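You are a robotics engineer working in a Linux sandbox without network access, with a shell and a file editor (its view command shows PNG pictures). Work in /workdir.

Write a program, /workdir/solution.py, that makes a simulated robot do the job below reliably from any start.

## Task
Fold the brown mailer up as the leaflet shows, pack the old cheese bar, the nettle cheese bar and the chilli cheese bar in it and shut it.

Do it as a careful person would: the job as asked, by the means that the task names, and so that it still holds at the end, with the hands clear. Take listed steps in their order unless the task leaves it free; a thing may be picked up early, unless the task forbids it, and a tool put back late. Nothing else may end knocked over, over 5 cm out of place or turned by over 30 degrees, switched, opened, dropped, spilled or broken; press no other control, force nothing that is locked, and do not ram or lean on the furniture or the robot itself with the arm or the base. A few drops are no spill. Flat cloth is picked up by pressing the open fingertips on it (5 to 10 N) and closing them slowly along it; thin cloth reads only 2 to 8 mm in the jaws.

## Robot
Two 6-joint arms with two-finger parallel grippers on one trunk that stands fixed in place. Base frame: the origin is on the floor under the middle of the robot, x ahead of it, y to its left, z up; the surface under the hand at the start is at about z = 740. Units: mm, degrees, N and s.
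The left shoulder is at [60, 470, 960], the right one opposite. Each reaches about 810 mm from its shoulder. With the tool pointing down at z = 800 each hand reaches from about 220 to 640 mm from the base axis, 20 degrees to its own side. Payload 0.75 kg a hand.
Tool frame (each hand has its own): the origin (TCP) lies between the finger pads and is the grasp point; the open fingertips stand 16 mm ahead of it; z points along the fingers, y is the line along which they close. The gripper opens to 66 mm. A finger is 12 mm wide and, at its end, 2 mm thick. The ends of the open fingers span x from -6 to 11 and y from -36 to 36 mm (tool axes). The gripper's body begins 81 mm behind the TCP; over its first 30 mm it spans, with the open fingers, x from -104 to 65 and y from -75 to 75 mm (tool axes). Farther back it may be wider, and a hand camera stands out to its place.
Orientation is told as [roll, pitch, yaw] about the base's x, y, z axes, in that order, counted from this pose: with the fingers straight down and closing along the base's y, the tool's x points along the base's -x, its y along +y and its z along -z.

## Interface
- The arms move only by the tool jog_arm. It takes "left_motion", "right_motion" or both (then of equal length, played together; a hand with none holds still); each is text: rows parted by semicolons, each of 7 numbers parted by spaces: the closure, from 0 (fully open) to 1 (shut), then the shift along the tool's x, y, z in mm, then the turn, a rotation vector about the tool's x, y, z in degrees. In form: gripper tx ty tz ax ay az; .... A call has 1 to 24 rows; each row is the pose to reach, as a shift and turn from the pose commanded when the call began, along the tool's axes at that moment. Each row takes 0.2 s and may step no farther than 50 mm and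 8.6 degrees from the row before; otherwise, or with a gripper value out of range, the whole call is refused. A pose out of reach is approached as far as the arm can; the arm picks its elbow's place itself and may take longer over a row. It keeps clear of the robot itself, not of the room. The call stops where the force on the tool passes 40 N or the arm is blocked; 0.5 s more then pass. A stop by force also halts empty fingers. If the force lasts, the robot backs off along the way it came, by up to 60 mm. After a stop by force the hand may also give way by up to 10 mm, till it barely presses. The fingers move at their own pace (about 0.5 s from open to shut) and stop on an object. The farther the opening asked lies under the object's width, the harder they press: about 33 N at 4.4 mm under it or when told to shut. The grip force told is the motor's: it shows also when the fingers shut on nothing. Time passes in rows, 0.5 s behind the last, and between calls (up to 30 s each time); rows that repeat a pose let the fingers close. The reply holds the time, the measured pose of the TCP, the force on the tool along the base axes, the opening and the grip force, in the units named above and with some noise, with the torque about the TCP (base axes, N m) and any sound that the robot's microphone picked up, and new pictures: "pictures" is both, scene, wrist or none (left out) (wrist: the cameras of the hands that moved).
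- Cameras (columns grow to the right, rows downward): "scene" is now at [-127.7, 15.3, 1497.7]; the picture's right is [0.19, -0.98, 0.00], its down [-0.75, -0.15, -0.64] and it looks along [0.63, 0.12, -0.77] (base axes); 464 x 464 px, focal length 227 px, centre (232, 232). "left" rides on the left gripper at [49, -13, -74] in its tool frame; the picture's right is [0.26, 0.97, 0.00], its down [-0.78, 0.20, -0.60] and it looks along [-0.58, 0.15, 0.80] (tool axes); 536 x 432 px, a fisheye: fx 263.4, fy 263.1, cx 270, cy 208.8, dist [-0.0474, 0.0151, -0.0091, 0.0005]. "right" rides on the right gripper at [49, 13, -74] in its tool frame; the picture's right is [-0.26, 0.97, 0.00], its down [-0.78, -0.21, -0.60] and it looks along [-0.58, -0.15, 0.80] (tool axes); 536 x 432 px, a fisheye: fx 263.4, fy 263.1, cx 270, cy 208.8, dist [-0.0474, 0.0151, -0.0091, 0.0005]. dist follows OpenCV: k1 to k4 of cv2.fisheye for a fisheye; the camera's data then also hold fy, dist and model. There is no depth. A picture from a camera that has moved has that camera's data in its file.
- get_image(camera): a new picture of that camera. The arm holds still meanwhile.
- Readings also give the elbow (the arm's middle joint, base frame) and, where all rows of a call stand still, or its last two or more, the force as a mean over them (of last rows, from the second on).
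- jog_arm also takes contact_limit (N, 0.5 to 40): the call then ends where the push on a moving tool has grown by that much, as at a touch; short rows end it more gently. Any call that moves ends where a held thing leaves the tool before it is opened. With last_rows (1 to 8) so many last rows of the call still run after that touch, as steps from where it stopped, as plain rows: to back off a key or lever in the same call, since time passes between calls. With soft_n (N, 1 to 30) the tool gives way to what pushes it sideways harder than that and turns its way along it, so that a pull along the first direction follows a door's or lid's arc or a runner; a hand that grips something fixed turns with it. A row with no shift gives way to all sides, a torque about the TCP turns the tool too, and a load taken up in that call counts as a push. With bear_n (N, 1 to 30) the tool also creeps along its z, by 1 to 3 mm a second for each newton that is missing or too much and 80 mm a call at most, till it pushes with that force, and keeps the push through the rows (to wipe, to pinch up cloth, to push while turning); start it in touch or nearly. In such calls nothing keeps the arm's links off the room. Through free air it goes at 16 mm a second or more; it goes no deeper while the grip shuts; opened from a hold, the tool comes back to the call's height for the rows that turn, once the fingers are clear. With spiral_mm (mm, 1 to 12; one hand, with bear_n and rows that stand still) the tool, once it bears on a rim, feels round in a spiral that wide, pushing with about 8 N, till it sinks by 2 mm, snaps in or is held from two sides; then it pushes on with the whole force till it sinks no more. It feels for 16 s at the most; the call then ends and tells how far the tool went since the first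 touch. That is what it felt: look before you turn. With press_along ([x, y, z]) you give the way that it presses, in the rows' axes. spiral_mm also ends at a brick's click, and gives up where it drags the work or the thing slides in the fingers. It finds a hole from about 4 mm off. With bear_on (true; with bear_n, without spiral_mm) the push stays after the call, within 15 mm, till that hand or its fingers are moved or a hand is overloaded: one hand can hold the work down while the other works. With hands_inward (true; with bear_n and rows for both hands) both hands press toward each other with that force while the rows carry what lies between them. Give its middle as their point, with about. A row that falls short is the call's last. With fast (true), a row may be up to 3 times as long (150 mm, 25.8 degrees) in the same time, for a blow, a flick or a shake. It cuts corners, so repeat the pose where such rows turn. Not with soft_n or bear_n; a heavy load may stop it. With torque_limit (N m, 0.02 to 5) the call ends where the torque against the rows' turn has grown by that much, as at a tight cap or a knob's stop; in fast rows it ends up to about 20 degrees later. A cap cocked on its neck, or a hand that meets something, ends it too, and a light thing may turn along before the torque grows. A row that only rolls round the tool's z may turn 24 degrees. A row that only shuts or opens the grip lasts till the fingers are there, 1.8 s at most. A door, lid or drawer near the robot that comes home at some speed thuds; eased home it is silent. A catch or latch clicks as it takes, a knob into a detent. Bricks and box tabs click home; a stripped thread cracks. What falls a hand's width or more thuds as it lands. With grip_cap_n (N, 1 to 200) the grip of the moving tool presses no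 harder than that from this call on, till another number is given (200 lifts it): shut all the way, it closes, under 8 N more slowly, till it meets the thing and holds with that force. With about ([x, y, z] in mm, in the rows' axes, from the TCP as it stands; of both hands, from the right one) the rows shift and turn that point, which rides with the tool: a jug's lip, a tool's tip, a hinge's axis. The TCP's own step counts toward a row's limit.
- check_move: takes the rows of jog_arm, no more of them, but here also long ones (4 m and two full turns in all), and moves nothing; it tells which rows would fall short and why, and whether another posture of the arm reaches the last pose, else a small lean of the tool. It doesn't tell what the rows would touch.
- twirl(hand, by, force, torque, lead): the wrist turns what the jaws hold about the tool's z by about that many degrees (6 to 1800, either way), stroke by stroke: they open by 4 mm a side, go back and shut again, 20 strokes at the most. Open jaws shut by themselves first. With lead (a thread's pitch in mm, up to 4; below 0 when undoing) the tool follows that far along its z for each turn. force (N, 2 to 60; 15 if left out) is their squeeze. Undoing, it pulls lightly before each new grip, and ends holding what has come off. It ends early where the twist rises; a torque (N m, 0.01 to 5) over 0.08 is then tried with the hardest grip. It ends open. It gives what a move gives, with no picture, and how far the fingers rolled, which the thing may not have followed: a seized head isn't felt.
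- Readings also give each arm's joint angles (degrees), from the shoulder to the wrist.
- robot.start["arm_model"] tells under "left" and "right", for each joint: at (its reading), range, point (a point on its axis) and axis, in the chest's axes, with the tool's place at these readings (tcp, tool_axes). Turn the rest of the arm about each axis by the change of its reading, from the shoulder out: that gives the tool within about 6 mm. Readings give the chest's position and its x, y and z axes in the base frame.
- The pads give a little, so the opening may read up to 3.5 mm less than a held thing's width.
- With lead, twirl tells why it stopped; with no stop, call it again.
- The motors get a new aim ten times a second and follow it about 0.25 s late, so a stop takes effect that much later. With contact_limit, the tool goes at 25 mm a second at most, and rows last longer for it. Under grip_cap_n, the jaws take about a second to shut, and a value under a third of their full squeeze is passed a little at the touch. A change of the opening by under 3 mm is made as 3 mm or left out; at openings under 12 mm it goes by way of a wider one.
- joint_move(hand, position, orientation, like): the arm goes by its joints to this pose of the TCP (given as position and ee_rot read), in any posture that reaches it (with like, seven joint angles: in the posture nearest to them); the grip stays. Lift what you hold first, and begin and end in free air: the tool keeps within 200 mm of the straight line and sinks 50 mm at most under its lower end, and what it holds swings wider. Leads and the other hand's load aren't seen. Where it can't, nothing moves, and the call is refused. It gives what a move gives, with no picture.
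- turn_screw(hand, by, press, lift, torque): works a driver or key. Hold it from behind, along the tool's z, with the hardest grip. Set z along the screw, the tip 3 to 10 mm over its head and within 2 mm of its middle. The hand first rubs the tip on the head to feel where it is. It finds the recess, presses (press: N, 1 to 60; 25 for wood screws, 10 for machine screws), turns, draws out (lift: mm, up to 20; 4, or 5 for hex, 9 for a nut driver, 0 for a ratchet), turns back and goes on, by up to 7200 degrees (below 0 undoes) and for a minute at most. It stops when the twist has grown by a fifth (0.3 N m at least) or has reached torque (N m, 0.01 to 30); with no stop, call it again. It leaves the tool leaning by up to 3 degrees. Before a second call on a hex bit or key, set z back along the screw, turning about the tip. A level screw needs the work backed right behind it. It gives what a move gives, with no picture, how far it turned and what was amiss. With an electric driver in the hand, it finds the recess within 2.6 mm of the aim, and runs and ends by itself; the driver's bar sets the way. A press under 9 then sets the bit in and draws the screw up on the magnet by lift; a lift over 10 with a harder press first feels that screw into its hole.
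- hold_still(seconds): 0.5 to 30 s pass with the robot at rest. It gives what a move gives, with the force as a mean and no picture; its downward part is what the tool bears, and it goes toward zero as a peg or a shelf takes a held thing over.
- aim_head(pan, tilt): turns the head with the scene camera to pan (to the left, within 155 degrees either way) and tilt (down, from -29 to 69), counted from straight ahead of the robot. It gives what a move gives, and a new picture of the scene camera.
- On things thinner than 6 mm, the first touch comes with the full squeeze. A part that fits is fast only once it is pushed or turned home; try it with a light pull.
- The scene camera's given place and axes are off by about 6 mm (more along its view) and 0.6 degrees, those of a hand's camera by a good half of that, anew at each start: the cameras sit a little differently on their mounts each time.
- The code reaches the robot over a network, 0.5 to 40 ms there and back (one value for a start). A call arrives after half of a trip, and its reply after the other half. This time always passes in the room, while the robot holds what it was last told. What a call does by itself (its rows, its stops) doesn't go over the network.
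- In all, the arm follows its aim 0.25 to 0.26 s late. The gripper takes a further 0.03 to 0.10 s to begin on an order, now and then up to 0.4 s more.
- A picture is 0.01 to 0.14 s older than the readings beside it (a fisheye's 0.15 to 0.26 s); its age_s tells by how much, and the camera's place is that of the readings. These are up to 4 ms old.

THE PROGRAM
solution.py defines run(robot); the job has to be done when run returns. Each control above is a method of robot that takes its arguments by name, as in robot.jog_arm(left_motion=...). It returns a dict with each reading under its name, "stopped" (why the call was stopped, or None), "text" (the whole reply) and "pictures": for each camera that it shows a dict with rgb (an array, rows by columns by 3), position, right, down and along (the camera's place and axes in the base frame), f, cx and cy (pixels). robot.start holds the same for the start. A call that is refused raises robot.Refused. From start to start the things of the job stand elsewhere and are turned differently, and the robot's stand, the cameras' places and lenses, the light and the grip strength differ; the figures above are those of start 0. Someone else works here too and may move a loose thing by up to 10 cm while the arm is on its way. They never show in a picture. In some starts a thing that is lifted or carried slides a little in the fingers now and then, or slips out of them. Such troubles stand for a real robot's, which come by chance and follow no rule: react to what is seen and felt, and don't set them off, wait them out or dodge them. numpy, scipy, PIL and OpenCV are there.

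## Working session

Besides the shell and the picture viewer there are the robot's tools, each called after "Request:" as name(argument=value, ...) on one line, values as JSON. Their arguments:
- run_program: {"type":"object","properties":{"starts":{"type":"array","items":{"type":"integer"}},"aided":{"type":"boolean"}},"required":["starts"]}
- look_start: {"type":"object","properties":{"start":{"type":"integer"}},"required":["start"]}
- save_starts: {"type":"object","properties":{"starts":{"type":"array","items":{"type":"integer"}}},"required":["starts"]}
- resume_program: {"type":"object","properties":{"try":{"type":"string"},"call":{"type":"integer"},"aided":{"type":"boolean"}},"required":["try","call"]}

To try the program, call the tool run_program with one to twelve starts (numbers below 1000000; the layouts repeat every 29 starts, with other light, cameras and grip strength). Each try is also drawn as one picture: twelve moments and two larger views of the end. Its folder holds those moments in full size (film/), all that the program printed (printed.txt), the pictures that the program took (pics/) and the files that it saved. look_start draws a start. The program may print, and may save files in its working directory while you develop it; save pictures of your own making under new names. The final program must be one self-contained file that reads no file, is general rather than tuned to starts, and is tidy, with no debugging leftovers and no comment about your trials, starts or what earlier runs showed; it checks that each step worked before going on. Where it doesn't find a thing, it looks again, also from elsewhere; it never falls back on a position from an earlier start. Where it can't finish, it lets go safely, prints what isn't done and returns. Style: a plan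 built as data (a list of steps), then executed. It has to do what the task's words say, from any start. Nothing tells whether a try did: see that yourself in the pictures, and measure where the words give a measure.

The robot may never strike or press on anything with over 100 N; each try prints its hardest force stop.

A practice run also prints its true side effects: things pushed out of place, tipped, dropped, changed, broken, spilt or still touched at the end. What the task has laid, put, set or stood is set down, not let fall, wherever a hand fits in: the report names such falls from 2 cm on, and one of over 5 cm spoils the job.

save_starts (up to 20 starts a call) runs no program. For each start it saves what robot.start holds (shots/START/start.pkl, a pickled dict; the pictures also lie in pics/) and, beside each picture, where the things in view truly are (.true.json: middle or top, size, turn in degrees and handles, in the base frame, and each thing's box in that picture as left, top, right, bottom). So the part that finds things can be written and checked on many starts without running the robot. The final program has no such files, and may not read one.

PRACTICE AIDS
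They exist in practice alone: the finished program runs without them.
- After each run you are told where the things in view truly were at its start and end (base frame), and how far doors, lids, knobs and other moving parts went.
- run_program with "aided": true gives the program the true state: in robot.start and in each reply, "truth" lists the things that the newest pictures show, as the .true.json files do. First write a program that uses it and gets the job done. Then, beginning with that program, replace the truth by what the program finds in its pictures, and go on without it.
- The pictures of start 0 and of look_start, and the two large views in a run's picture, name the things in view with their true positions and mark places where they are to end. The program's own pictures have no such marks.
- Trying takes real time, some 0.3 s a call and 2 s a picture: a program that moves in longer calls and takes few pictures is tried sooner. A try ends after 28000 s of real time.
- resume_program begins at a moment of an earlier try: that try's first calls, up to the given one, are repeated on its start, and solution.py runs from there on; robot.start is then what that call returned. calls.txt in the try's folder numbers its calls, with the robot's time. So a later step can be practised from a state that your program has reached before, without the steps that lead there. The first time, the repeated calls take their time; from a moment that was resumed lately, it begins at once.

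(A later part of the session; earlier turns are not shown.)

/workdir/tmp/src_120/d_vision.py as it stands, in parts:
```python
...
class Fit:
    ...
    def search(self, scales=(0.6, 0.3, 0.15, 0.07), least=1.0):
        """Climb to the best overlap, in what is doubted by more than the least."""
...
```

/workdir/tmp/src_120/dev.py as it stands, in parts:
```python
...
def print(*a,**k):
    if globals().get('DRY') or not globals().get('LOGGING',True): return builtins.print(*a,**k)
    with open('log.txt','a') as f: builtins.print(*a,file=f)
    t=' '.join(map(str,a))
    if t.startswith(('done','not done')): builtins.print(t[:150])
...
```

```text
truly, at the start (base frame, mm): brown mailer middle [259.0, -102.0, 741.0], turned -96.0 degrees; old cheese bar middle [441.0, 177.0, 749.0], turned -132.0 degrees; brown mailer inside top [263.0, -102.0, 743.0], turned -96.0 degrees; nettle cheese bar middle [337.0, 247.0, 749.0], turned 65.0 degrees; chilli cheese bar middle [308.0, -491.0, 749.0], turned -114.0 degrees; brown mailer left back ear middle [360.0, 14.0, 741.0], turned to 0.0 degrees (shut 90.0, open 0.0); brown mailer left wall top middle [278.0, 63.0, 741.0], turned to 0.0 degrees (shut 90.0, open 0.0); brown mailer left outer wall middle [274.0, 30.0, 741.0], turned to -0.0 degrees (shut 90.0, open 0.0); brown mailer left inner wall middle [281.0, 95.0, 741.0], turned to 0.0 degrees (shut 90.0, open 0.0); brown mailer left lid wing middle [447.0, -9.0, 741.0], turned to 0.0 degrees (shut 90.0, open 0.0); brown mailer back wall middle [347.0, -112.0, 741.0], turned to -0.0 degrees (shut 90.0, open 0.0); brown mailer left front ear middle [187.0, 33.0, 741.0], turned to -0.0 degrees (shut 90.0, open 0.0); brown mailer lid middle [433.0, -122.0, 741.0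], turned to -0.0 degrees (shut 90.0, open 0.0); brown mailer right back ear middle [332.0, -237.0, 741.0], turned to 0.0 degrees (shut 90.0, open 0.0); brown mailer right outer wall middle [244.0, -234.0, 741.0], turned to -0.0 degrees (shut 90.0, open 0.0); brown mailer right wall top middle [240.0, -267.0, 741.0], turned to 0.0 degrees (shut 90.0, open 0.0)
truly, at the end (base frame, mm): brown mailer right wall top middle [385.0, -121.0, 801.0], turned to 88.3 degrees (shut 90.0, open 0.0); brown mailer right outer wall middle [386.0, -124.0, 771.0], turned to 89.5 degrees (shut 90.0, open 0.0); brown mailer right inner wall middle [385.0, -117.0, 772.0], turned to 91.0 degrees (shut 90.0, open 0.0); brown mailer left wall top middle [369.0, 79.0, 801.0], turned to 90.1 degrees (shut 90.0, open 0.0); brown mailer left outer wall middle [368.0, 82.0, 771.0], turned to 89.5 degrees (shut 90.0, open 0.0); brown mailer left lid wing middle [369.0, 71.0, 776.0], turned to 89.7 degrees (shut 90.0, open 0.0)
truly, parts that move: brown mailer left back ear turns from 90 (shut) to 0 (open) degrees: 0 at the start, -1.1 to 145.3 on the way, 89.5 at the end; brown mailer left wall top turns from 90 (shut) to 0 (open) degrees: 0 at the start, 0 to 98.7 on the way, 90.1 at the end; brown mailer left outer wall turns from 90 (shut) to 0 (open) degrees: -0 at the start, -0.1 to 90.4 on the way, 89.5 at the end; brown mailer left inner wall turns from 90 (shut) to 0 (open) degrees: 0 at the start, 0 to 110.9 on the way, 89.3 at the end; brown mailer left lid wing turns from 90 (shut) to 0 (open) degrees: 0 at the start, 0 to 156.6 on the way, 89.7 at the end; brown mailer back wall turns from 90 (shut) to 0 (open) degrees: -0 at the start, -0 to 140.9 on the way, 91.3 at the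 end; brown mailer left front ear turns from 90 (shut) to 0 (open) degrees: -0 at the start, -19.2 to 147.5 on the way, 89.5 at the end; brown mailer lid turns from 90 (shut) to 0 (open) degrees: -0 at the start, -1.6 to 91 on the way, 91 at the end
done

start 1028: the program ran to its end; ended at 1295 s after 834 calls; force stops 0; side effects: none; picture: runs/120_start1028/film.png
truly, at the start (base frame, mm): brown mailer middle [322.0, 71.0, 741.0], turned -99.0 degrees; old cheese bar middle [532.0, 283.0, 749.0], turned -118.0 degrees; brown mailer inside top [326.0, 71.0, 743.0], turned -99.0 degrees; nettle cheese bar middle [473.0, 463.0, 749.0], turned 139.0 degrees; chilli cheese bar middle [505.0, -195.0, 749.0], turned -75.0 degrees; brown mailer left inner wall middle [353.0, 267.0, 741.0], turned to 0.0 degrees (shut 90.0, open 0.0); brown mailer left wall top middle [348.0, 235.0, 741.0], turned to 0.0 degrees (shut 90.0, open 0.0); brown mailer right outer wall middle [301.0, -60.0, 741.0], turned to -0.0 degrees (shut 90.0, open 0.0); brown mailer right front ear middle [216.0, -39.0, 741.0], turned to -0.0 degrees (shut 90.0, open 0.0); brown mailer right wall top middle [296.0, -92.0, 741.0], turned to 0.0 degrees (shut 90.0, open 0.0); brown mailer left outer wall middle [343.0, 203.0, 741.0], turned to -0.0 degrees (shut 90.0, open 0.0); brown mailer front wall middle [235.0, 85.0, 741.0], turned to 0.0 degrees (shut 90.0, open 0.0); brown mailer right inner wall middle [291.0, -124.0, 741.0], turned to 0.0 degrees (shut 90.0, open 0.0); brown mailer left back ear middle [428.0, 182.0, 741.0], turned to 0.0 degrees (shut 90.0, open 0.0); brown mailer right back ear middle [389.0, -67.0, 741.0], turned to 0.0 degrees (shut 90.0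, open 0.0); brown mailer back wall middle [410.0, 57.0, 741.0], turned to -0.0 degrees (shut 90.0, open 0.0)
truly, at the end (base frame, mm): brown mailer right wall top middle [377.0, -125.0, 801.0], turned to 88.5 degrees (shut 90.0, open 0.0); brown mailer right outer wall middle [377.0, -128.0, 771.0], turned to 89.5 degrees (shut 90.0, open 0.0); brown mailer right inner wall middle [376.0, -121.0, 772.0], turned to 90.8 degrees (shut 90.0, open 0.0); brown mailer left wall top middle [365.0, 75.0, 800.0], turned to 93.1 degrees (shut 90.0, open 0.0); brown mailer left outer wall middle [364.0, 78.0, 771.0], turned to 89.5 degrees (shut 90.0, open 0.0)
truly, parts that move: brown mailer left inner wall turns from 90 (shut) to 0 (open) degrees: 0 at the start, 0 to 106.8 on the way, 86.2 at the end; brown mailer left wall top turns from 90 (shut) to 0 (open) degrees: 0 at the start, 0 to 100 on the way, 93.1 at the end; brown mailer right outer wall turns from 90 (shut) to 0 (open) degrees: -0 at the start, -0.1 to 91.1 on the way, 89.5 at the end; brown mailer right front ear turns from 90 (shut) to 0 (open) degrees: -0 at the start, -9.3 to 145.8 on the way, 89.5 at the end; brown mailer right wall top turns from 90 (shut) to 0 (open) degrees: 0 at the start, 0 to 93.7 on the way, 88.5 at the end; brown mailer left outer wall turns from 90 (shut) to 0 (open) degrees: -0 at the start, -0.1 to 90.4 on the way, 89.5 at the end; brown mailer front wall turns from 90 (shut) to 0 (open) degrees: 0 at the start, 0 to 139.2 on the way, 89.3 at the end; brown mailer right inner wall turns from 90 (shut) to 0 (open) degrees: 0 at the start, 0 to 110.1 on the way, 90.8 at the end
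pack the old cheese bar: the fingers missed the old bar
pack the old cheese bar: stopped in row 5 (left hand): the held thing left the tool; the commanded pose is now the measured one
done

start 1029: the program ran to its end; ended at 1274 s after 829 calls; force stops 1, the hardest at 40 N; side effects: none; picture: runs/120_start1029/film.png
truly, at the start (base frame, mm): brown mailer middle [367.0, -11.0, 741.0], turned -61.0 degrees; old cheese bar middle [332.0, 313.0, 749.0], turned -113.0 degrees; brown mailer inside top [370.0, -9.0, 743.0], turned -61.0 degrees; nettle cheese bar middle [554.0, 374.0, 749.0], turned 123.0 degrees; chilli cheese bar middle [502.0, -305.0, 749.0], turned -75.0 degrees; brown mailer left back ear middle [382.0, 142.0, 741.0], turned to 0.0 degrees (shut 90.0, open 0.0); brown mailer left lid wing middle [466.0, 174.0, 741.0], turned to 0.0 degrees (shut 90.0, open 0.0); brown mailer left inner wall middle [271.0, 163.0, 741.0], turned to 0.0 degrees (shut 90.0, open 0.0); brown mailer left wall top middle [286.0, 134.0, 741.0], turned to 0.0 degrees (shut 90.0, open 0.0); brown mailer left outer wall middle [302.0, 106.0, 741.0], turned to -0.0 degrees (shut 90.0, open 0.0); brown mailer back wall middle [444.0, 32.0, 741.0], turned to -0.0 degrees (shut 90.0, open 0.0); brown mailer lid middle [520.0, 74.0, 741.0], turned to -0.0 degrees (shut 90.0, open 0.0); brown mailer front wall middle [290.0, -54.0, 741.0], turned to 0.0 degrees (shut 90.0, open 0.0); brown mailer left front ear middle [229.0, 57.0, 741.0], turned to -0.0 degrees (shut 90.0, open 0.0); brown mailer right front ear middle [352.0, -163.0, 741.0], turned to -0.0 degrees (shut 90.0, open 0.0); brown mailer tuck flap middle [593.0, 115.0, 741.0],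 turned to -0.0 degrees (shut 90.0, open 0.0)
truly, at the end (base frame, mm): brown mailer right wall top middle [379.0, -113.0, 801.0], turned to 87.7 degrees (shut 90.0, open 0.0); brown mailer right outer wall middle [379.0, -117.0, 771.0], turned to 89.5 degrees (shut 90.0, open 0.0); brown mailer right inner wall middle [379.0, -110.0, 772.0], turned to 91.6 degrees (shut 90.0, open 0.0); brown mailer left wall top middle [381.0, 87.0, 801.0], turned to 87.5 degrees (shut 90.0, open 0.0); brown mailer left outer wall middle [381.0, 90.0, 771.0], turned to 89.5 degrees (shut 90.0, open 0.0)
truly, parts that move: brown mailer left back ear turns from 90 (shut) to 0 (open) degrees: 0 at the start, -5.6 to 145.7 on the way, 89.5 at the end; brown mailer left lid wing turns from 90 (shut) to 0 (open) degrees: 0 at the start, 0 to 154.8 on the way, 91.7 at the end; brown mailer left inner wall turns from 90 (shut) to 0 (open) degrees: 0 at the start, 0 to 106.8 on the way, 91.8 at the end; brown mailer left wall top turns from 90 (shut) to 0 (open) degrees: 0 at the start, -0.3 to 98.9 on the way, 87.5 at the end; brown mailer left outer wall turns from 90 (shut) to 0 (open) degrees: -0 at the start, -0.1 to 90.4 on the way, 89.5 at the end; brown mailer back wall turns from 90 (shut) to 0 (open) degrees: -0 at the start, -0 to 143.6 on the way, 91.3 at the end; brown mailer lid turns from 90 (shut) to 0 (open) degrees: -0 at the start, -1.8 to 91.1 on the way, 91 at the end; brown mailer front wall turns from 90 (shut) to 0 (open) degrees: 0 at the start, 0 to 140.4 on the way, 89.2 at the end
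roll the right side wall in: stopped in row 3 (right hand): the force on the tool passed its limit at 40 N (the readings are from after the stop); the commanded pose is now the measured one
done

start 1030: the program ran to its end; ended at 1265 s after 826 calls; force stops 0; side effects: none; picture: runs/120_start1030/film.png
truly, at the start (base frame, mm): brown mailer middle [295.0, -10.0, 741.0], turned -116.0 degrees; old cheese bar middle [346.0, 326.0, 749.0], turned -134.0 degrees; brown mailer inside top [299.0, -12.0, 743.0], turned -116.0 degrees; nettle cheese bar middle [491.0, 204.0, 749.0], turned -67.0 degrees; chilli cheese bar middle [444.0, -336.0, 749.0], turned -125.0 degrees; brown mailer right lid wing middle [405.0, -190.0, 741.0], turned to 0.0 degrees (shut 90.0, open 0.0); brown mailer lid middle [453.0, -87.0, 741.0], turned to -0.0 degrees (shut 90.0, open 0.0); brown mailer right back ear middle [319.0, -162.0, 741.0], turned to 0.0 degrees (shut 90.0, open 0.0); brown mailer back wall middle [375.0, -49.0, 741.0], turned to -0.0 degrees (shut 90.0, open 0.0); brown mailer tuck flap middle [528.0, -123.0, 741.0], turned to -0.0 degrees (shut 90.0, open 0.0); brown mailer right outer wall middle [238.0, -130.0, 741.0], turned to -0.0 degrees (shut 90.0, open 0.0); brown mailer right wall top middle [223.0, -160.0, 741.0], turned to 0.0 degrees (shut 90.0, open 0.0); brown mailer left outer wall middle [353.0, 109.0, 741.0], turned to -0.0 degrees (shut 90.0, open 0.0); brown mailer left wall top middle [367.0, 139.0, 741.0], turned to 0.0 degrees (shut 90.0, open 0.0); brown mailer left front ear middle [272.0, 141.0, 741.0], turned to -0.0 degrees (shut 90.0, open 0.0); brown mailer left lid wing middle [504.0, 15.0, 741.0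], turned to 0.0 degrees (shut 90.0, open 0.0)
truly, at the end (base frame, mm): brown mailer right wall top middle [374.0, -107.0, 800.0], turned to 90.7 degrees (shut 90.0, open 0.0); brown mailer left wall top middle [365.0, 93.0, 801.0], turned to 89.6 degrees (shut 90.0, open 0.0); brown mailer right outer wall middle [375.0, -110.0, 771.0], turned to 89.5 degrees (shut 90.0, open 0.0); brown mailer right inner wall middle [374.0, -103.0, 771.0], turned to 88.6 degrees (shut 90.0, open 0.0); brown mailer left outer wall middle [365.0, 96.0, 771.0], turned to 89.5 degrees (shut 90.0, open 0.0); brown mailer left lid wing middle [366.0, 83.0, 777.0], turned to 93.7 degrees (shut 90.0, open 0.0)
truly, parts that move: brown mailer right lid wing turns from 90 (shut) to 0 (open) degrees: 0 at the start, 0 to 154.8 on the way, 91.7 at the end; brown mailer lid turns from 90 (shut) to 0 (open) degrees: -0 at the start, -1.6 to 91.2 on the way, 90.9 at the end; brown mailer right back ear turns from 90 (shut) to 0 (open) degrees: 0 at the start, -19 to 147.2 on the way, 89.5 at the end; brown mailer back wall turns from 90 (shut) to 0 (open) degrees: -0 at the start, -0 to 142.7 on the way, 91.2 at the end; brown mailer tuck flap turns from 90 (shut) to 0 (open) degrees: -0 at the start, -0 to 151.9 on the way, 90.7 at the end; brown mailer right outer wall turns from 90 (shut) to 0 (open) degrees: -0 at the start, -0.1 to 90.5 on the way, 89.5 at the end; brown mailer right wall top turns from 90 (shut) to 0 (open) degrees: 0 at the start, 0 to 97.8 on the way, 90.7 at the end; brown mailer left outer wall turns from 90 (shut) to 0 (open) degrees: -0 at the start, -0.6 to 90.4 on the way, 89.5 at the end
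done

start 1031: the program ran to its end; ended at 1323 s after 859 calls; force stops 0; side effects: none; picture: runs/120_start1031/film.png
truly, at the start (base frame, mm): brown mailer middle [322.0, -2.0, 741.0], turned -60.0 degrees; old cheese bar middle [296.0, 419.0, 749.0], turned -27.0 degrees; brown mailer inside top [325.0, 0.0, 743.0], turned -60.0 degrees; nettle cheese bar middle [514.0, 237.0, 749.0], turned 11.0 degrees; chilli cheese bar middle [487.0, -246.0, 749.0], turned 4.0 degrees; brown mailer left back ear middle [334.0, 151.0, 741.0], turned to 0.0 degrees (shut 90.0, open 0.0); brown mailer left lid wing middle [417.0, 185.0, 741.0], turned to 0.0 degrees (shut 90.0, open 0.0); brown mailer left inner wall middle [222.0, 170.0, 741.0], turned to 0.0 degrees (shut 90.0, open 0.0); brown mailer left wall top middle [238.0, 142.0, 741.0], turned to 0.0 degrees (shut 90.0, open 0.0); brown mailer left outer wall middle [255.0, 113.0, 741.0], turned to -0.0 degrees (shut 90.0, open 0.0); brown mailer front wall middle [245.0, -46.0, 741.0], turned to 0.0 degrees (shut 90.0, open 0.0); brown mailer lid middle [473.0, 86.0, 741.0], turned to -0.0 degrees (shut 90.0, open 0.0); brown mailer back wall middle [398.0, 43.0, 741.0], turned to -0.0 degrees (shut 90.0, open 0.0); brown mailer right front ear middle [309.0, -155.0, 741.0], turned to -0.0 degrees (shut 90.0, open 0.0); brown mailer right outer wall middle [388.0, -117.0, 741.0], turned to -0.0 degrees (shut 90.0, open 0.0); brown mailer tuck flap middle [545.0, 128.0, 741.0], turned to -0.0 degrees (shut 90.0, open 0.0)
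truly, at the end (base frame, mm): brown mailer left wall top middle [382.0, 101.0, 801.0], turned to 87.7 degrees (shut 90.0, open 0.0); brown mailer right wall top middle [363.0, -98.0, 801.0], turned to 88.0 degrees (shut 90.0, open 0.0); brown mailer left outer wall middle [383.0, 104.0, 771.0], turned to 89.5 degrees (shut 90.0, open 0.0); brown mailer right outer wall middle [363.0, -102.0, 771.0], turned to 89.5 degrees (shut 90.0, open 0.0); brown mailer left lid wing middle [381.0, 91.0, 778.0], turned to 94.1 degrees (shut 90.0, open 0.0); brown mailer right inner wall middle [363.0, -95.0, 772.0], turned to 91.3 degrees (shut 90.0, open 0.0)
truly, parts that move: brown mailer left back ear turns from 90 (shut) to 0 (open) degrees: 0 at the start, -18.1 to 146.4 on the way, 89.5 at the end; brown mailer left lid wing turns from 90 (shut) to 0 (open) degrees: 0 at the start, 0 to 158.5 on the way, 94.1 at the end; brown mailer left inner wall turns from 90 (shut) to 0 (open) degrees: 0 at the start, 0 to 107.3 on the way, 91.6 at the end; brown mailer left wall top turns from 90 (shut) to 0 (open) degrees: 0 at the start, -0.2 to 99 on the way, 87.7 at the end; brown mailer left outer wall turns from 90 (shut) to 0 (open) degrees: -0 at the start, -0.1 to 90.4 on the way, 89.5 at the end; brown mailer front wall turns from 90 (shut) to 0 (open) degrees: 0 at the start, 0 to 141.8 on the way, 89.2 at the end; brown mailer lid turns from 90 (shut) to 0 (open) degrees: -0 at the start, -1.7 to 91.3 on the way, 89.9 at the end; brown mailer back wall turns from 90 (shut) to 0 (open) degrees: -0 at the start, -0 to 143.3 on the way, 91.3 at the end
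pack the chilli cheese bar: the fingers missed the chilli bar
done

start 1032: the program ran to its end; ended at 1366 s after 888 calls; force stops 0; side effects: none; picture: runs/120_start1032/film.png
truly, at the start (base frame, mm): brown mailer middle [355.0, 78.0, 741.0], turned -117.0 degrees; old cheese bar middle [330.0, 357.0, 749.0], turned -112.0 degrees; brown mailer inside top [358.0, 77.0, 743.0], turned -117.0 degrees; nettle cheese bar middle [595.0, 220.0, 749.0], turned 50.0 degrees; chilli cheese bar middle [431.0, -345.0, 749.0], turned 142.0 degrees; brown mailer right back ear middle [374.0, -74.0, 741.0], turned to 0.0 degrees (shut 90.0, open 0.0); brown mailer right wall top middle [279.0, -69.0, 741.0], turned to 0.0 degrees (shut 90.0, open 0.0); brown mailer right inner wall middle [264.0, -98.0, 741.0], turned to 0.0 degrees (shut 90.0, open 0.0); brown mailer right outer wall middle [294.0, -40.0, 741.0], turned to -0.0 degrees (shut 90.0, open 0.0); brown mailer left inner wall middle [445.0, 255.0, 741.0], turned to 0.0 degrees (shut 90.0, open 0.0); brown mailer right lid wing middle [460.0, -104.0, 741.0], turned to 0.0 degrees (shut 90.0, open 0.0); brown mailer left wall top middle [430.0, 226.0, 741.0], turned to 0.0 degrees (shut 90.0, open 0.0); brown mailer left outer wall middle [415.0, 197.0, 741.0], turned to -0.0 degrees (shut 90.0, open 0.0); brown mailer right front ear middle [219.0, 6.0, 741.0], turned to -0.0 degrees (shut 90.0, open 0.0); brown mailer left front ear middle [335.0, 230.0, 741.0], turned to -0.0 degrees (shut 90.0, open 0.0); brown mailer back wall middle [433.0, 38.0, 741.0], turned to -0.0 degrees (shut 90.0, open 0.0)
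truly, at the end (base frame, mm): brown mailer left wall top middle [383.0, 106.0, 801.0], turned to 90.2 degrees (shut 90.0, open 0.0); brown mailer left outer wall middle [383.0, 109.0, 771.0], turned to 89.5 degrees (shut 90.0, open 0.0); brown mailer right wall top middle [377.0, -95.0, 801.0], turned to 87.9 degrees (shut 90.0, open 0.0); brown mailer left lid wing middle [383.0, 97.0, 776.0], turned to 91.5 degrees (shut 90.0, open 0.0); brown mailer right outer wall middle [377.0, -98.0, 771.0], turned to 89.5 degrees (shut 90.0, open 0.0); brown mailer right inner wall middle [377.0, -91.0, 772.0], turned to 91.4 degrees (shut 90.0, open 0.0)
truly, parts that move: brown mailer right back ear turns from 90 (shut) to 0 (open) degrees: 0 at the start, -5.6 to 145.5 on the way, 89.5 at the end; brown mailer right wall top turns from 90 (shut) to 0 (open) degrees: 0 at the start, -0.1 to 97.2 on the way, 87.9 at the end; brown mailer right inner wall turns from 90 (shut) to 0 (open) degrees: 0 at the start, 0 to 109.9 on the way, 91.4 at the end; brown mailer right outer wall turns from 90 (shut) to 0 (open) degrees: -0 at the start, -0.1 to 90.5 on the way, 89.5 at the end; brown mailer left inner wall turns from 90 (shut) to 0 (open) degrees: 0 at the start, 0 to 107.4 on the way, 89.1 at the end; brown mailer right lid wing turns from 90 (shut) to 0 (open) degrees: 0 at the start, 0 to 155.9 on the way, 92.6 at the end; brown mailer left wall top turns from 90 (shut) to 0 (open) degrees: 0 at the start, 0 to 99.6 on the way, 90.2 at the end; brown mailer left outer wall turns from 90 (shut) to 0 (open) degrees: -0 at the start, -0.1 to 90.4 on the way, 89.5 at the end
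pack the old cheese bar: the fingers missed the old bar
done

start 1033: the program ran to its end; ended at 1231 s after 792 calls; force stops 0; side effects: none; picture: runs/120_start1033/film.png
truly, at the start (base frame, mm): brown mailer middle [339.0, -81.0, 741.0], turned -112.0 degrees; old cheese bar middle [521.0, 151.0, 749.0], turned 89.0 degrees; brown mailer inside top [342.0, -83.0, 743.0], turned -112.0 degrees; nettle cheese bar middle [410.0, 226.0, 749.0], turned -131.0 degrees; chilli cheese bar middle [314.0, -443.0, 749.0], turned 0.0 degrees; brown mailer left front ear middle [304.0, 68.0, 741.0], turned to -0.0 degrees (shut 90.0, open 0.0); brown mailer left wall top middle [400.0, 73.0, 741.0], turned to 0.0 degrees (shut 90.0, open 0.0); brown mailer left inner wall middle [412.0, 103.0, 741.0], turned to 0.0 degrees (shut 90.0, open 0.0); brown mailer left outer wall middle [388.0, 42.0, 741.0], turned to -0.0 degrees (shut 90.0, open 0.0); brown mailer right back ear middle [373.0, -231.0, 741.0], turned to 0.0 degrees (shut 90.0, open 0.0); brown mailer right outer wall middle [289.0, -205.0, 741.0], turned to -0.0 degrees (shut 90.0, open 0.0); brown mailer left back ear middle [466.0, 3.0, 741.0], turned to 0.0 degrees (shut 90.0, open 0.0); brown mailer front wall middle [257.0, -49.0, 741.0], turned to 0.0 degrees (shut 90.0, open 0.0); brown mailer right wall top middle [277.0, -236.0, 741.0], turned to 0.0 degrees (shut 90.0, open 0.0); brown mailer right lid wing middle [460.0, -253.0, 741.0], turned to 0.0 degrees (shut 90.0, open 0.0); brown mailer right inner wall middle [265.0, -266.0, 741.0], turned to 0.0 degrees (shut 90.0, open 0.0)
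truly, at the end (base frame, mm): brown mailer left wall top middle [376.0, 109.0, 801.0], turned to 87.4 degrees (shut 90.0, open 0.0); brown mailer right wall top middle [358.0, -91.0, 801.0], turned to 88.1 degrees (shut 90.0, open 0.0); brown mailer left outer wall middle [377.0, 112.0, 771.0], turned to 89.5 degrees (shut 90.0, open 0.0); brown mailer left lid wing middle [376.0, 100.0, 776.0], turned to 92.6 degrees (shut 90.0, open 0.0); brown mailer right outer wall middle [358.0, -94.0, 771.0], turned to 89.5 degrees (shut 90.0, open 0.0); brown mailer right inner wall middle [359.0, -87.0, 772.0], turned to 91.2 degrees (shut 90.0, open 0.0)
truly, parts that move: brown mailer left front ear turns from 90 (shut) to 0 (open) degrees: -0 at the start, -15.3 to 143.5 on the way, 89.5 at the end; brown mailer left wall top turns from 90 (shut) to 0 (open) degrees: 0 at the start, 0 to 99.3 on the way, 87.4 at the end; brown mailer left inner wall turns from 90 (shut) to 0 (open) degrees: 0 at the start, 0 to 109.1 on the way, 91.9 at the end; brown mailer left outer wall turns from 90 (shut) to 0 (open) degrees: -0 at the start, -0.1 to 90.4 on the way, 89.5 at the end; brown mailer right back ear turns from 90 (shut) to 0 (open) degrees: 0 at the start, -1.2 to 147.2 on the way, 89.5 at the end; brown mailer right outer wall turns from 90 (shut) to 0 (open) degrees: -0 at the start, -0.1 to 90.4 on the way, 89.5 at the end; brown mailer left back ear turns from 90 (shut) to 0 (open) degrees: 0 at the start, -13 to 143.5 on the way, 89.5 at the end; brown mailer front wall turns from 90 (shut) to 0 (open) degrees: 0 at the start, 0 to 142.1 on the way, 89.3 at the end
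done

start 1034: the program ran to its end; ended at 1280 s after 825 calls; force stops 0; side effects: none; picture: runs/120_start1034/film.png
truly, at the start (base frame, mm): brown mailer middle [370.0, 39.0, 741.0], turned -95.0 degrees; old cheese bar middle [411.0, 369.0, 749.0], turned -141.0 degrees; brown mailer inside top [374.0, 39.0, 743.0], turned -95.0 degrees; nettle cheese bar middle [654.0, 180.0, 749.0], turned -92.0 degrees; chilli cheese bar middle [436.0, -393.0, 749.0], turned 121.0 degrees; brown mailer right wall top middle [356.0, -126.0, 741.0], turned to 0.0 degrees (shut 90.0, open 0.0); brown mailer right outer wall middle [359.0, -93.0, 741.0], turned to -0.0 degrees (shut 90.0, open 0.0); brown mailer right inner wall middle [353.0, -158.0, 741.0], turned to 0.0 degrees (shut 90.0, open 0.0); brown mailer right front ear middle [272.0, -79.0, 741.0], turned to -0.0 degrees (shut 90.0, open 0.0); brown mailer left wall top middle [384.0, 204.0, 741.0], turned to 0.0 degrees (shut 90.0, open 0.0); brown mailer left outer wall middle [382.0, 172.0, 741.0], turned to -0.0 degrees (shut 90.0, open 0.0); brown mailer left inner wall middle [387.0, 236.0, 741.0], turned to 0.0 degrees (shut 90.0, open 0.0); brown mailer right back ear middle [446.0, -94.0, 741.0], turned to 0.0 degrees (shut 90.0, open 0.0); brown mailer left front ear middle [294.0, 172.0, 741.0], turned to -0.0 degrees (shut 90.0, open 0.0); brown mailer left back ear middle [468.0, 157.0, 741.0], turned to 0.0 degrees (shut 90.0, open 0.0); brown mailer front wall middle [282.0, 47.0, 741.0], turned to 0.0 degrees (shut 90.0, open 0.0)
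truly, at the end (base frame, mm): brown mailer right wall top middle [361.0, -106.0, 801.0], turned to 89.5 degrees (shut 90.0, open 0.0); brown mailer right outer wall middle [361.0, -109.0, 771.0], turned to 89.5 degrees (shut 90.0, open 0.0); brown mailer right inner wall middle [361.0, -102.0, 772.0], turned to 89.8 degrees (shut 90.0, open 0.0); brown mailer left wall top middle [381.0, 93.0, 800.0], turned to 91.0 degrees (shut 90.0, open 0.0); brown mailer left outer wall middle [381.0, 97.0, 771.0], turned to 89.5 degrees (shut 90.0, open 0.0); brown mailer left lid wing middle [380.0, 84.0, 776.0], turned to 92.7 degrees (shut 90.0, open 0.0)
truly, parts that move: brown mailer right wall top turns from 90 (shut) to 0 (open) degrees: 0 at the start, 0 to 96.8 on the way, 89.5 at the end; brown mailer right outer wall turns from 90 (shut) to 0 (open) degrees: -0 at the start, -0.1 to 90.6 on the way, 89.5 at the end; brown mailer right inner wall turns from 90 (shut) to 0 (open) degrees: 0 at the start, 0 to 110.1 on the way, 89.8 at the end; brown mailer right front ear turns from 90 (shut) to 0 (open) degrees: -0 at the start, -16.3 to 148.8 on the way, 89.5 at the end; brown mailer left wall top turns from 90 (shut) to 0 (open) degrees: 0 at the start, -0.1 to 98.9 on the way, 91 at the end; brown mailer left outer wall turns from 90 (shut) to 0 (open) degrees: -0 at the start, -0.1 to 90.4 on the way, 89.5 at the end; brown mailer left inner wall turns from 90 (shut) to 0 (open) degrees: 0 at the start, 0 to 107.8 on the way, 88.3 at the end; brown mailer right back ear turns from 90 (shut) to 0 (open) degrees: 0 at the start, -1.1 to 146.7 on the way, 89.5 at the end
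done

start 1035: the program ran to its end; ended at 1310 s after 860 calls; force stops 0; side effects: none; picture: runs/120_start1035/film.png
truly, at the start (base frame, mm): brown mailer middle [349.0, 52.0, 741.0], turned -130.0 degrees; old cheese bar middle [326.0, 443.0, 749.0], turned 44.0 degrees; brown mailer inside top [352.0, 50.0, 743.0], turned -130.0 degrees; nettle cheese bar middle [490.0, 349.0, 749.0], turned 94.0 degrees; chilli cheese bar middle [375.0, -298.0, 749.0], turned 103.0 degrees; brown mailer right outer wall middle [263.0, -50.0, 741.0], turned to -0.0 degrees (shut 90.0, open 0.0); brown mailer right wall top middle [242.0, -75.0, 741.0], turned to 0.0 degrees (shut 90.0, open 0.0); brown mailer right back ear middle [335.0, -100.0, 741.0], turned to 0.0 degrees (shut 90.0, open 0.0); brown mailer right inner wall middle [221.0, -100.0, 741.0], turned to 0.0 degrees (shut 90.0, open 0.0); brown mailer left inner wall middle [476.0, 204.0, 741.0], turned to 0.0 degrees (shut 90.0, open 0.0); brown mailer left front ear middle [363.0, 205.0, 741.0], turned to -0.0 degrees (shut 90.0, open 0.0); brown mailer right front ear middle [201.0, 12.0, 741.0], turned to -0.0 degrees (shut 90.0, open 0.0); brown mailer left wall top middle [455.0, 180.0, 741.0], turned to 0.0 degrees (shut 90.0, open 0.0); brown mailer right lid wing middle [411.0, -148.0, 741.0], turned to 0.0 degrees (shut 90.0, open 0.0); brown mailer back wall middle [417.0, -5.0, 741.0], turned to -0.0 degrees (shut 90.0, open 0.0); brown mailer left outer wall middle [434.0, 154.0, 741.0], turned to -0.0 degrees (shut 90.0, open 0.0)
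truly, at the end (base frame, mm): brown mailer right wall top middle [368.0, -106.0, 801.0], turned to 87.2 degrees (shut 90.0, open 0.0); brown mailer right outer wall middle [367.0, -109.0, 771.0], turned to 89.5 degrees (shut 90.0, open 0.0); brown mailer right inner wall middle [368.0, -102.0, 772.0], turned to 92.1 degrees (shut 90.0, open 0.0); brown mailer left wall top middle [394.0, 93.0, 800.0], turned to 90.8 degrees (shut 90.0, open 0.0); brown mailer left outer wall middle [395.0, 96.0, 771.0], turned to 89.5 degrees (shut 90.0, open 0.0); brown mailer left lid wing middle [393.0, 84.0, 776.0], turned to 91.2 degrees (shut 90.0, open 0.0)
truly, parts that move: brown mailer right outer wall turns from 90 (shut) to 0 (open) degrees: -0 at the start, -0.1 to 90.4 on the way, 89.5 at the end; brown mailer right wall top turns from 90 (shut) to 0 (open) degrees: 0 at the start, -0.1 to 93.8 on the way, 87.2 at the end; brown mailer right back ear turns from 90 (shut) to 0 (open) degrees: 0 at the start, -1.1 to 147.4 on the way, 89.5 at the end; brown mailer right inner wall turns from 90 (shut) to 0 (open) degrees: 0 at the start, 0 to 109.9 on the way, 92.1 at the end; brown mailer left inner wall turns from 90 (shut) to 0 (open) degrees: 0 at the start, 0 to 106.5 on the way, 88.5 at the end; brown mailer left front ear turns from 90 (shut) to 0 (open) degrees: -0 at the start, -14.4 to 144.9 on the way, 89.5 at the end; brown mailer right front ear turns from 90 (shut) to 0 (open) degrees: -0 at the start, -14.4 to 147.6 on the way, 89.5 at the end; brown mailer left wall top turns from 90 (shut) to 0 (open) degrees: 0 at the start, 0 to 98.7 on the way, 90.8 at the end
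pack the chilli cheese bar: the fingers missed the chilli bar
done
```

```bash
cd /workdir; md5sum solution.py tmp/final_120.py runs/120_start1024/solution.py; ls runs/120_start1024 runs/120_start1024/film; ls runs/120_start1024/pics | tail -8; for n in $(seq 1024 1035); do echo $n $(cat runs/120_start$n/printed.txt | cut -c1-90 | tr '\n' '|'); done
```

```text
af5ca8aff7eace141c8c049acb2f9e5f  solution.py
af5ca8aff7eace141c8c049acb2f9e5f  tmp/final_120.py
af5ca8aff7eace141c8c049acb2f9e5f  runs/120_start1024/solution.py
runs/120_start1024:
calls.txt
film
film.png
pics
printed.txt
solution.py

runs/120_start1024/film:
00_0s.png
01_46s.png
02_90s.png
03_128s.png
04_201s.png
05_319s.png
06_509s.png
07_672s.png
08_831s.png
09_928s.png
10_1044s.png
11_1290s.png
893_left.json
893_left.png
894_right.json
894_right.png
900_left.json
900_left.png
901_right.json
901_right.png
1024 done|
1025 lay the blank out: stopped in row 7 (left hand): the force on the tool passed its limit at|done|
1026 done|
1027 done|
1028 pack the old cheese bar: the fingers missed the old bar|pack the old cheese bar: stopped in row 5 (left hand): the held thing left the tool; the c|done|
1029 roll the right side wall in: stopped in row 3 (right hand): the force on the tool passed i|done|
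1030 done|
1031 pack the chilli cheese bar: the fingers missed the chilli bar|done|
1032 pack the old cheese bar: the fingers missed the old bar|done|
1033 done|
1034 done|
1035 pack the chilli cheese bar: the fingers missed the chilli bar|done|
```

```bash
cd /workdir; cat > tmp/ends.py <<'E'
import glob,re,cv2,numpy as np
def pics(n,cam): return sorted(glob.glob(f'runs/120_start{n}/pics/*_{cam}.png'),key=lambda p:int(re.search(r'pics/(\d+)',p)[1]))
def tile(p,t,size=(400,322)):
    im=cv2.resize(cv2.imread(p),size,interpolation=cv2.INTER_AREA); cv2.putText(im,t,(6,22),0,.7,(0,255,255),2); return im
def sheet(ts,name): cv2.imwrite(name,np.vstack([np.hstack(ts[i:i+4]) for i in range(0,len(ts),4)]))
N=range(1024,1036)
sheet([tile(pics(n,'left')[-1],str(n)) for n in N],'tmp/end_top.png')
sheet([tile(pics(n,'right')[-2],str(n)) for n in N],'tmp/end_low.png')
for n in N: print(n,[p.split('/')[-1][:-9] for p in pics(n,'left')[-16:]])
# the look after the last bar: the top view that comes last before the lid's five looks
sheet([tile(pics(n,'left')[-11],str(n)) for n in N],'tmp/end_bars.png')
E
python3 tmp/ends.py
```

```text
1024 ['688', '696', '710', '716', '748', '753', '797', '802', '837', '842', '856', '862', '879', '886', '893', '900']
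1025 ['710', '719', '733', '738', '773', '778', '823', '828', '863', '868', '883', '889', '906', '913', '920', '927']
1026 ['614', '625', '640', '645', '679', '684', '728', '733', '768', '773', '789', '794', '812', '819', '826', '833']
1027 ['638', '645', '659', '665', '697', '702', '746', '751', '786', '791', '807', '812', '829', '837', '844', '851']
1028 ['677', '684', '698', '703', '738', '743', '787', '792', '827', '832', '846', '852', '869', '876', '883', '890']
1029 ['668', '679', '693', '699', '731', '736', '779', '784', '819', '824', '840', '845', '862', '869', '876', '883']
1030 ['666', '675', '689', '695', '729', '734', '778', '783', '818', '823', '838', '843', '860', '867', '875', '882']
1031 ['686', '692', '715', '720', '753', '758', '801', '806', '843', '848', '862', '868', '885', '892', '908', '915']
1032 ['730', '741', '755', '760', '792', '797', '840', '845', '881', '886', '900', '905', '923', '930', '937', '944']
1033 ['637', '643', '657', '663', '693', '698', '741', '746', '783', '788', '804', '809', '826', '833', '841', '848']
1034 ['666', '677', '693', '698', '728', '733', '776', '781', '818', '823', '838', '843', '860', '867', '874', '882']
1035 ['695', '701', '724', '729', '762', '767', '810', '815', '852', '857', '871', '876', '894', '901', '908', '915']
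```

View /workdir/tmp/end_top.png

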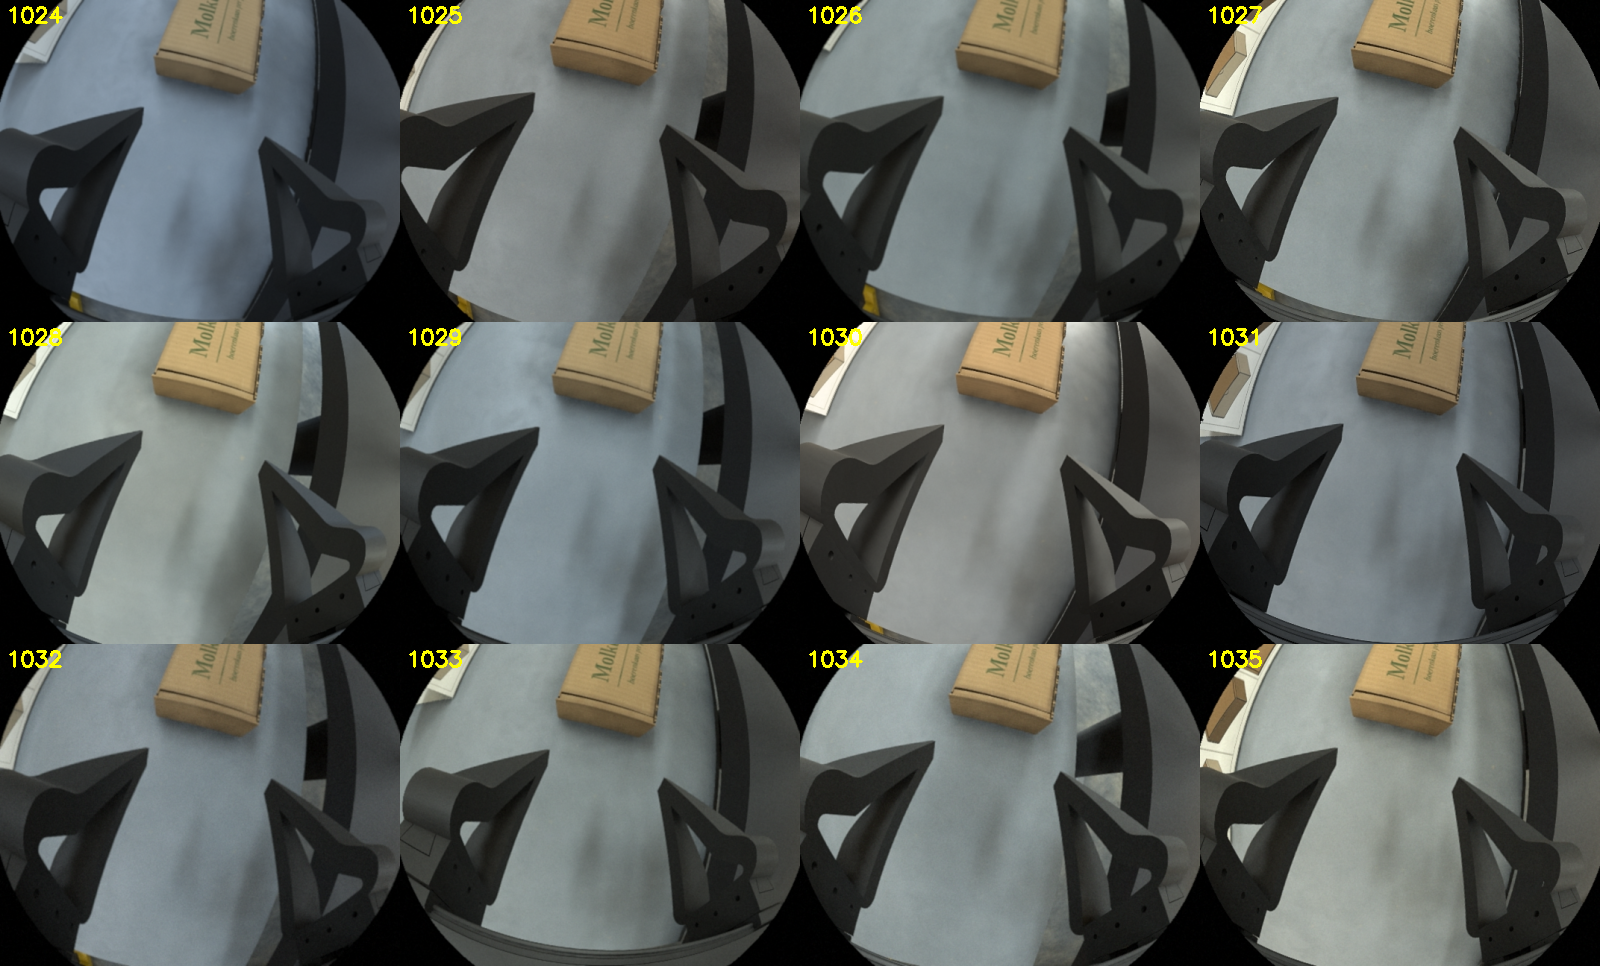

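View /workdir/tmp/end_low.png

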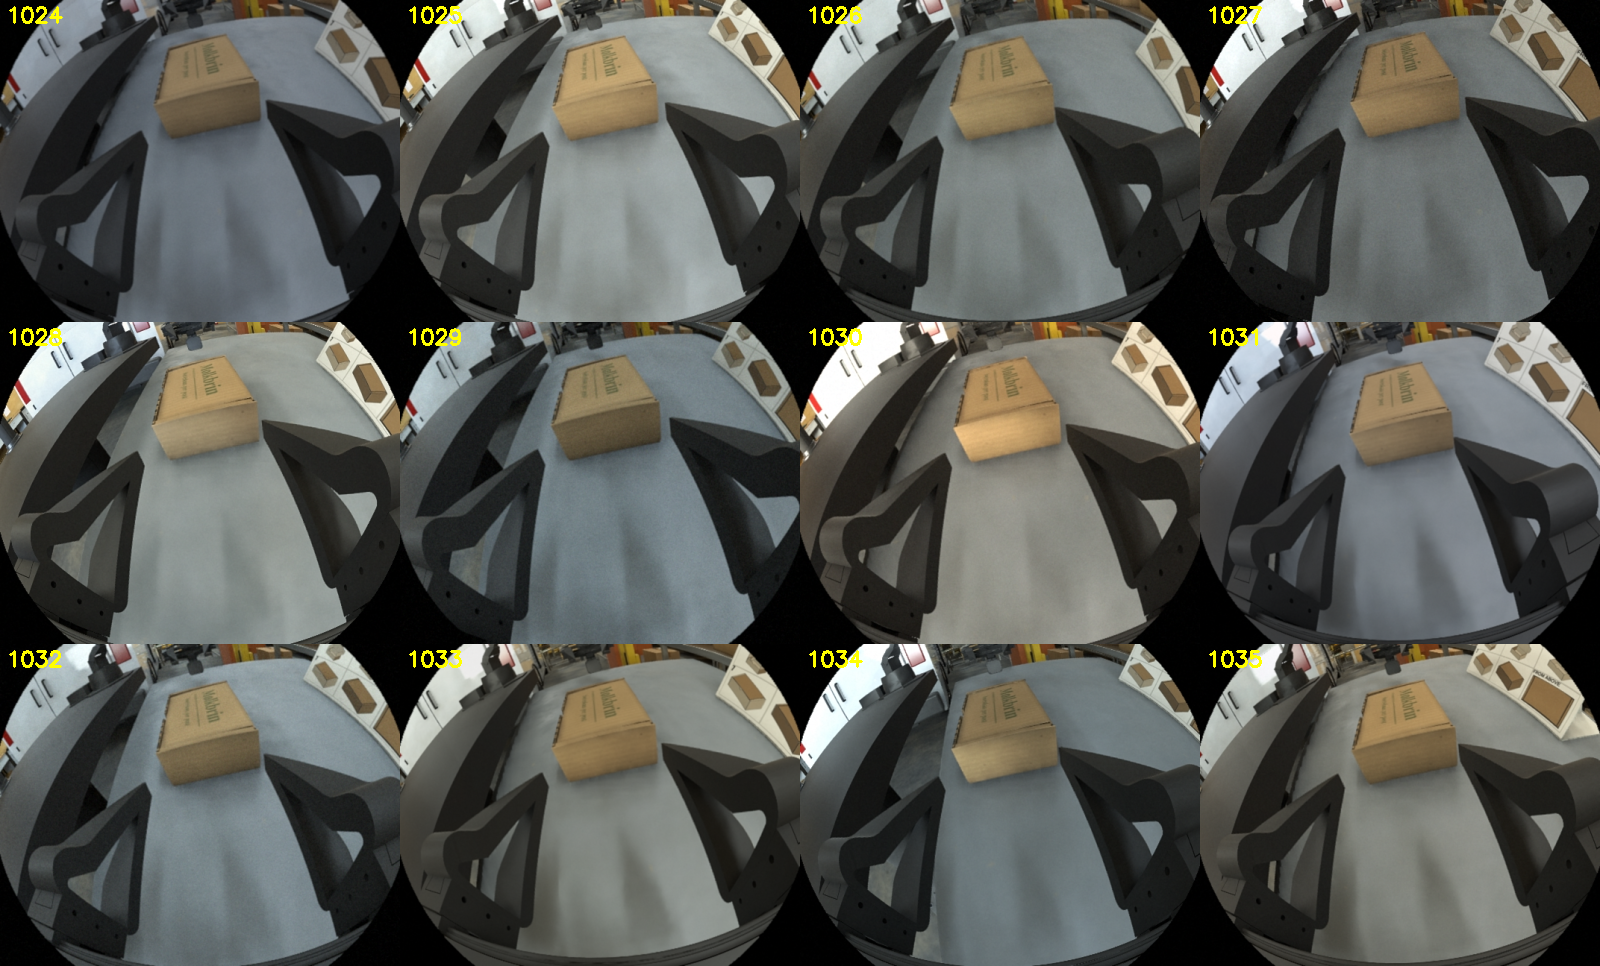

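View /workdir/tmp/end_bars.png

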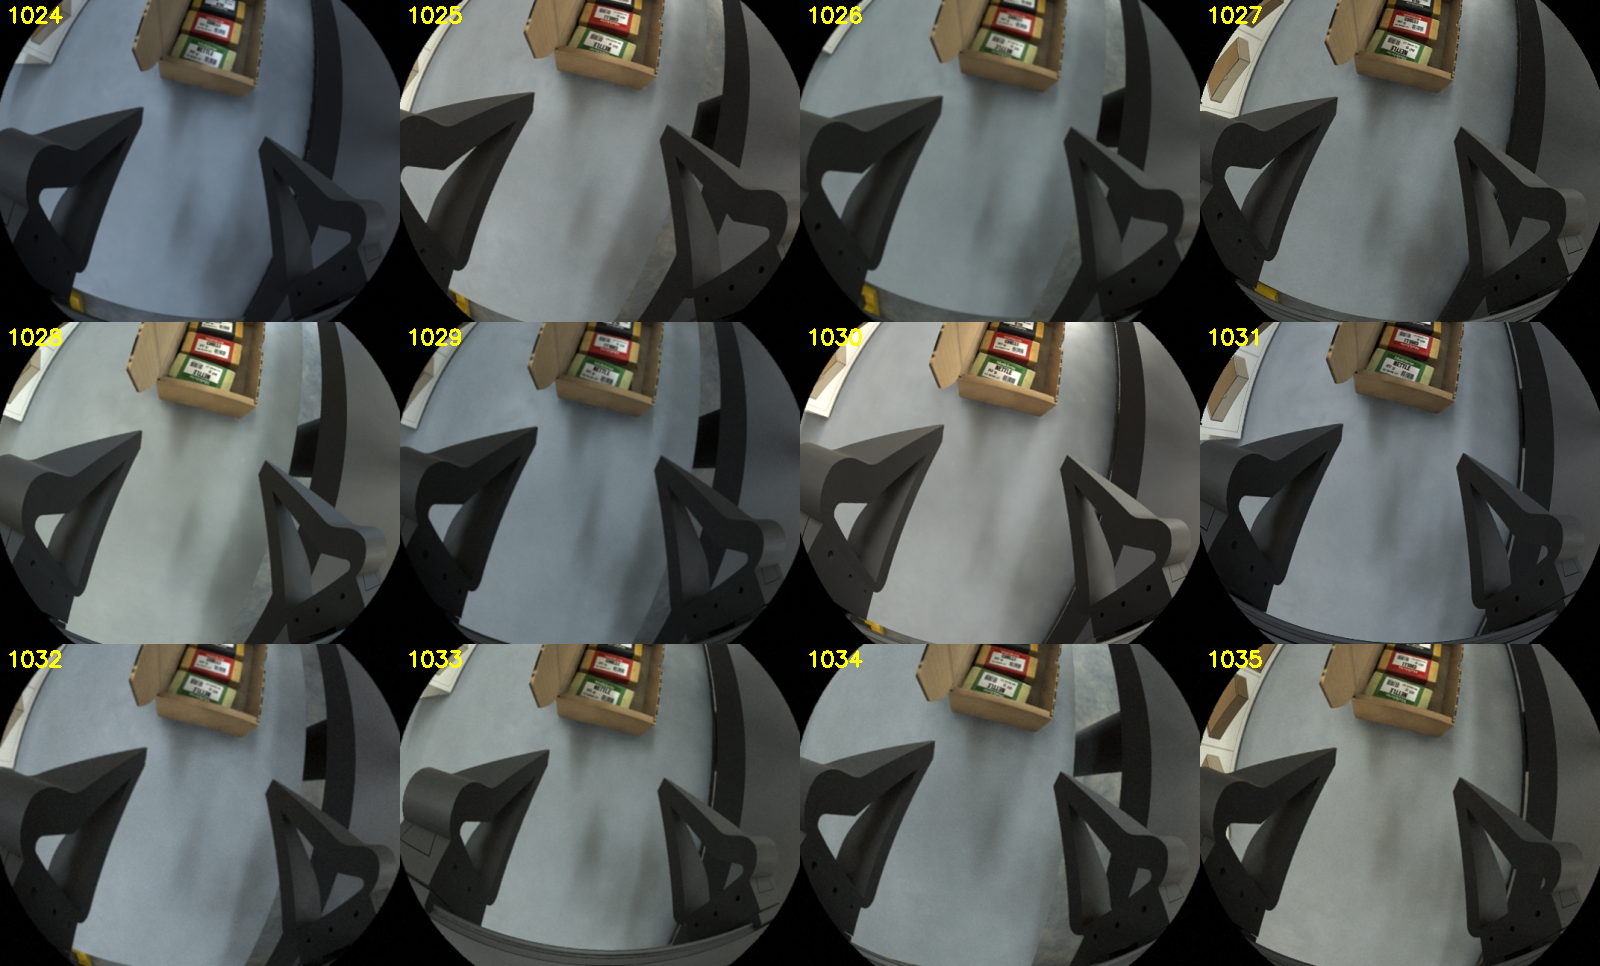

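```bash
cd /workdir; sed -n 1,24p solution.py | cut -c1-170; echo ---; grep -nE "open\(|pickle|truth|imread|imwrite|np\.load|sleep|\b(say|keep|foot|mark|blame|seen|compare)\(" solution.py | cut -c1-150; echo ---; grep -niE "trial|earlier run|start [0-9]|TODO|debug" solution.py; echo ---; grep -n "print(" solution.py; python3 -m py_compile solution.py && md5sum solution.py; cat runs/120_start1028/printed.txt
```

```text
"""Fold a flat mailer blank into a box, pack three cheese bars in it and shut it.

Units are mm, degrees, N and s.  The mailer's frame has its origin on the table under the middle of
the floor panel, X toward the lid and Y to the left.  Steps are written for the left hand ("near")
working on the left side with the right hand ("far") helping, and are mirrored for the other side.

The flat blank first serves as a target from which the arms' errors are learnt.  After every step a
model of the creased card is fitted to the hands' pictures, and a step that has not worked is repeated.
"""
import itertools
import re
from dataclasses import dataclass, field, replace
from functools import partial

import cv2
import numpy as np
from scipy.ndimage import map_coordinates
from scipy.optimize import least_squares
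from scipy.spatial import cKDTree
from scipy.spatial.transform import Rotation


class Trouble(Exception):
    """A step did not go as it should."""
---
---
844:                    trial = self.values.copy()
845:                    trial[index] += sign * scale * self.doubt[index]
846:                    rating = score(trial) if self.limits[index][0] <= trial[index] <= self.limits[index][1] else -np.inf
848:                        best, self.values = rating, trial
---
2061:        print(f'{step.name}: {trouble}')
2081:    print('not done: ' + '; '.join(step.name for step in plan) if plan else 'done')
af5ca8aff7eace141c8c049acb2f9e5f  solution.py
pack the old cheese bar: the fingers missed the old bar
pack the old cheese bar: stopped in row 5 (left hand): the held thing left the tool; the commanded pose is now the measured one
done
```

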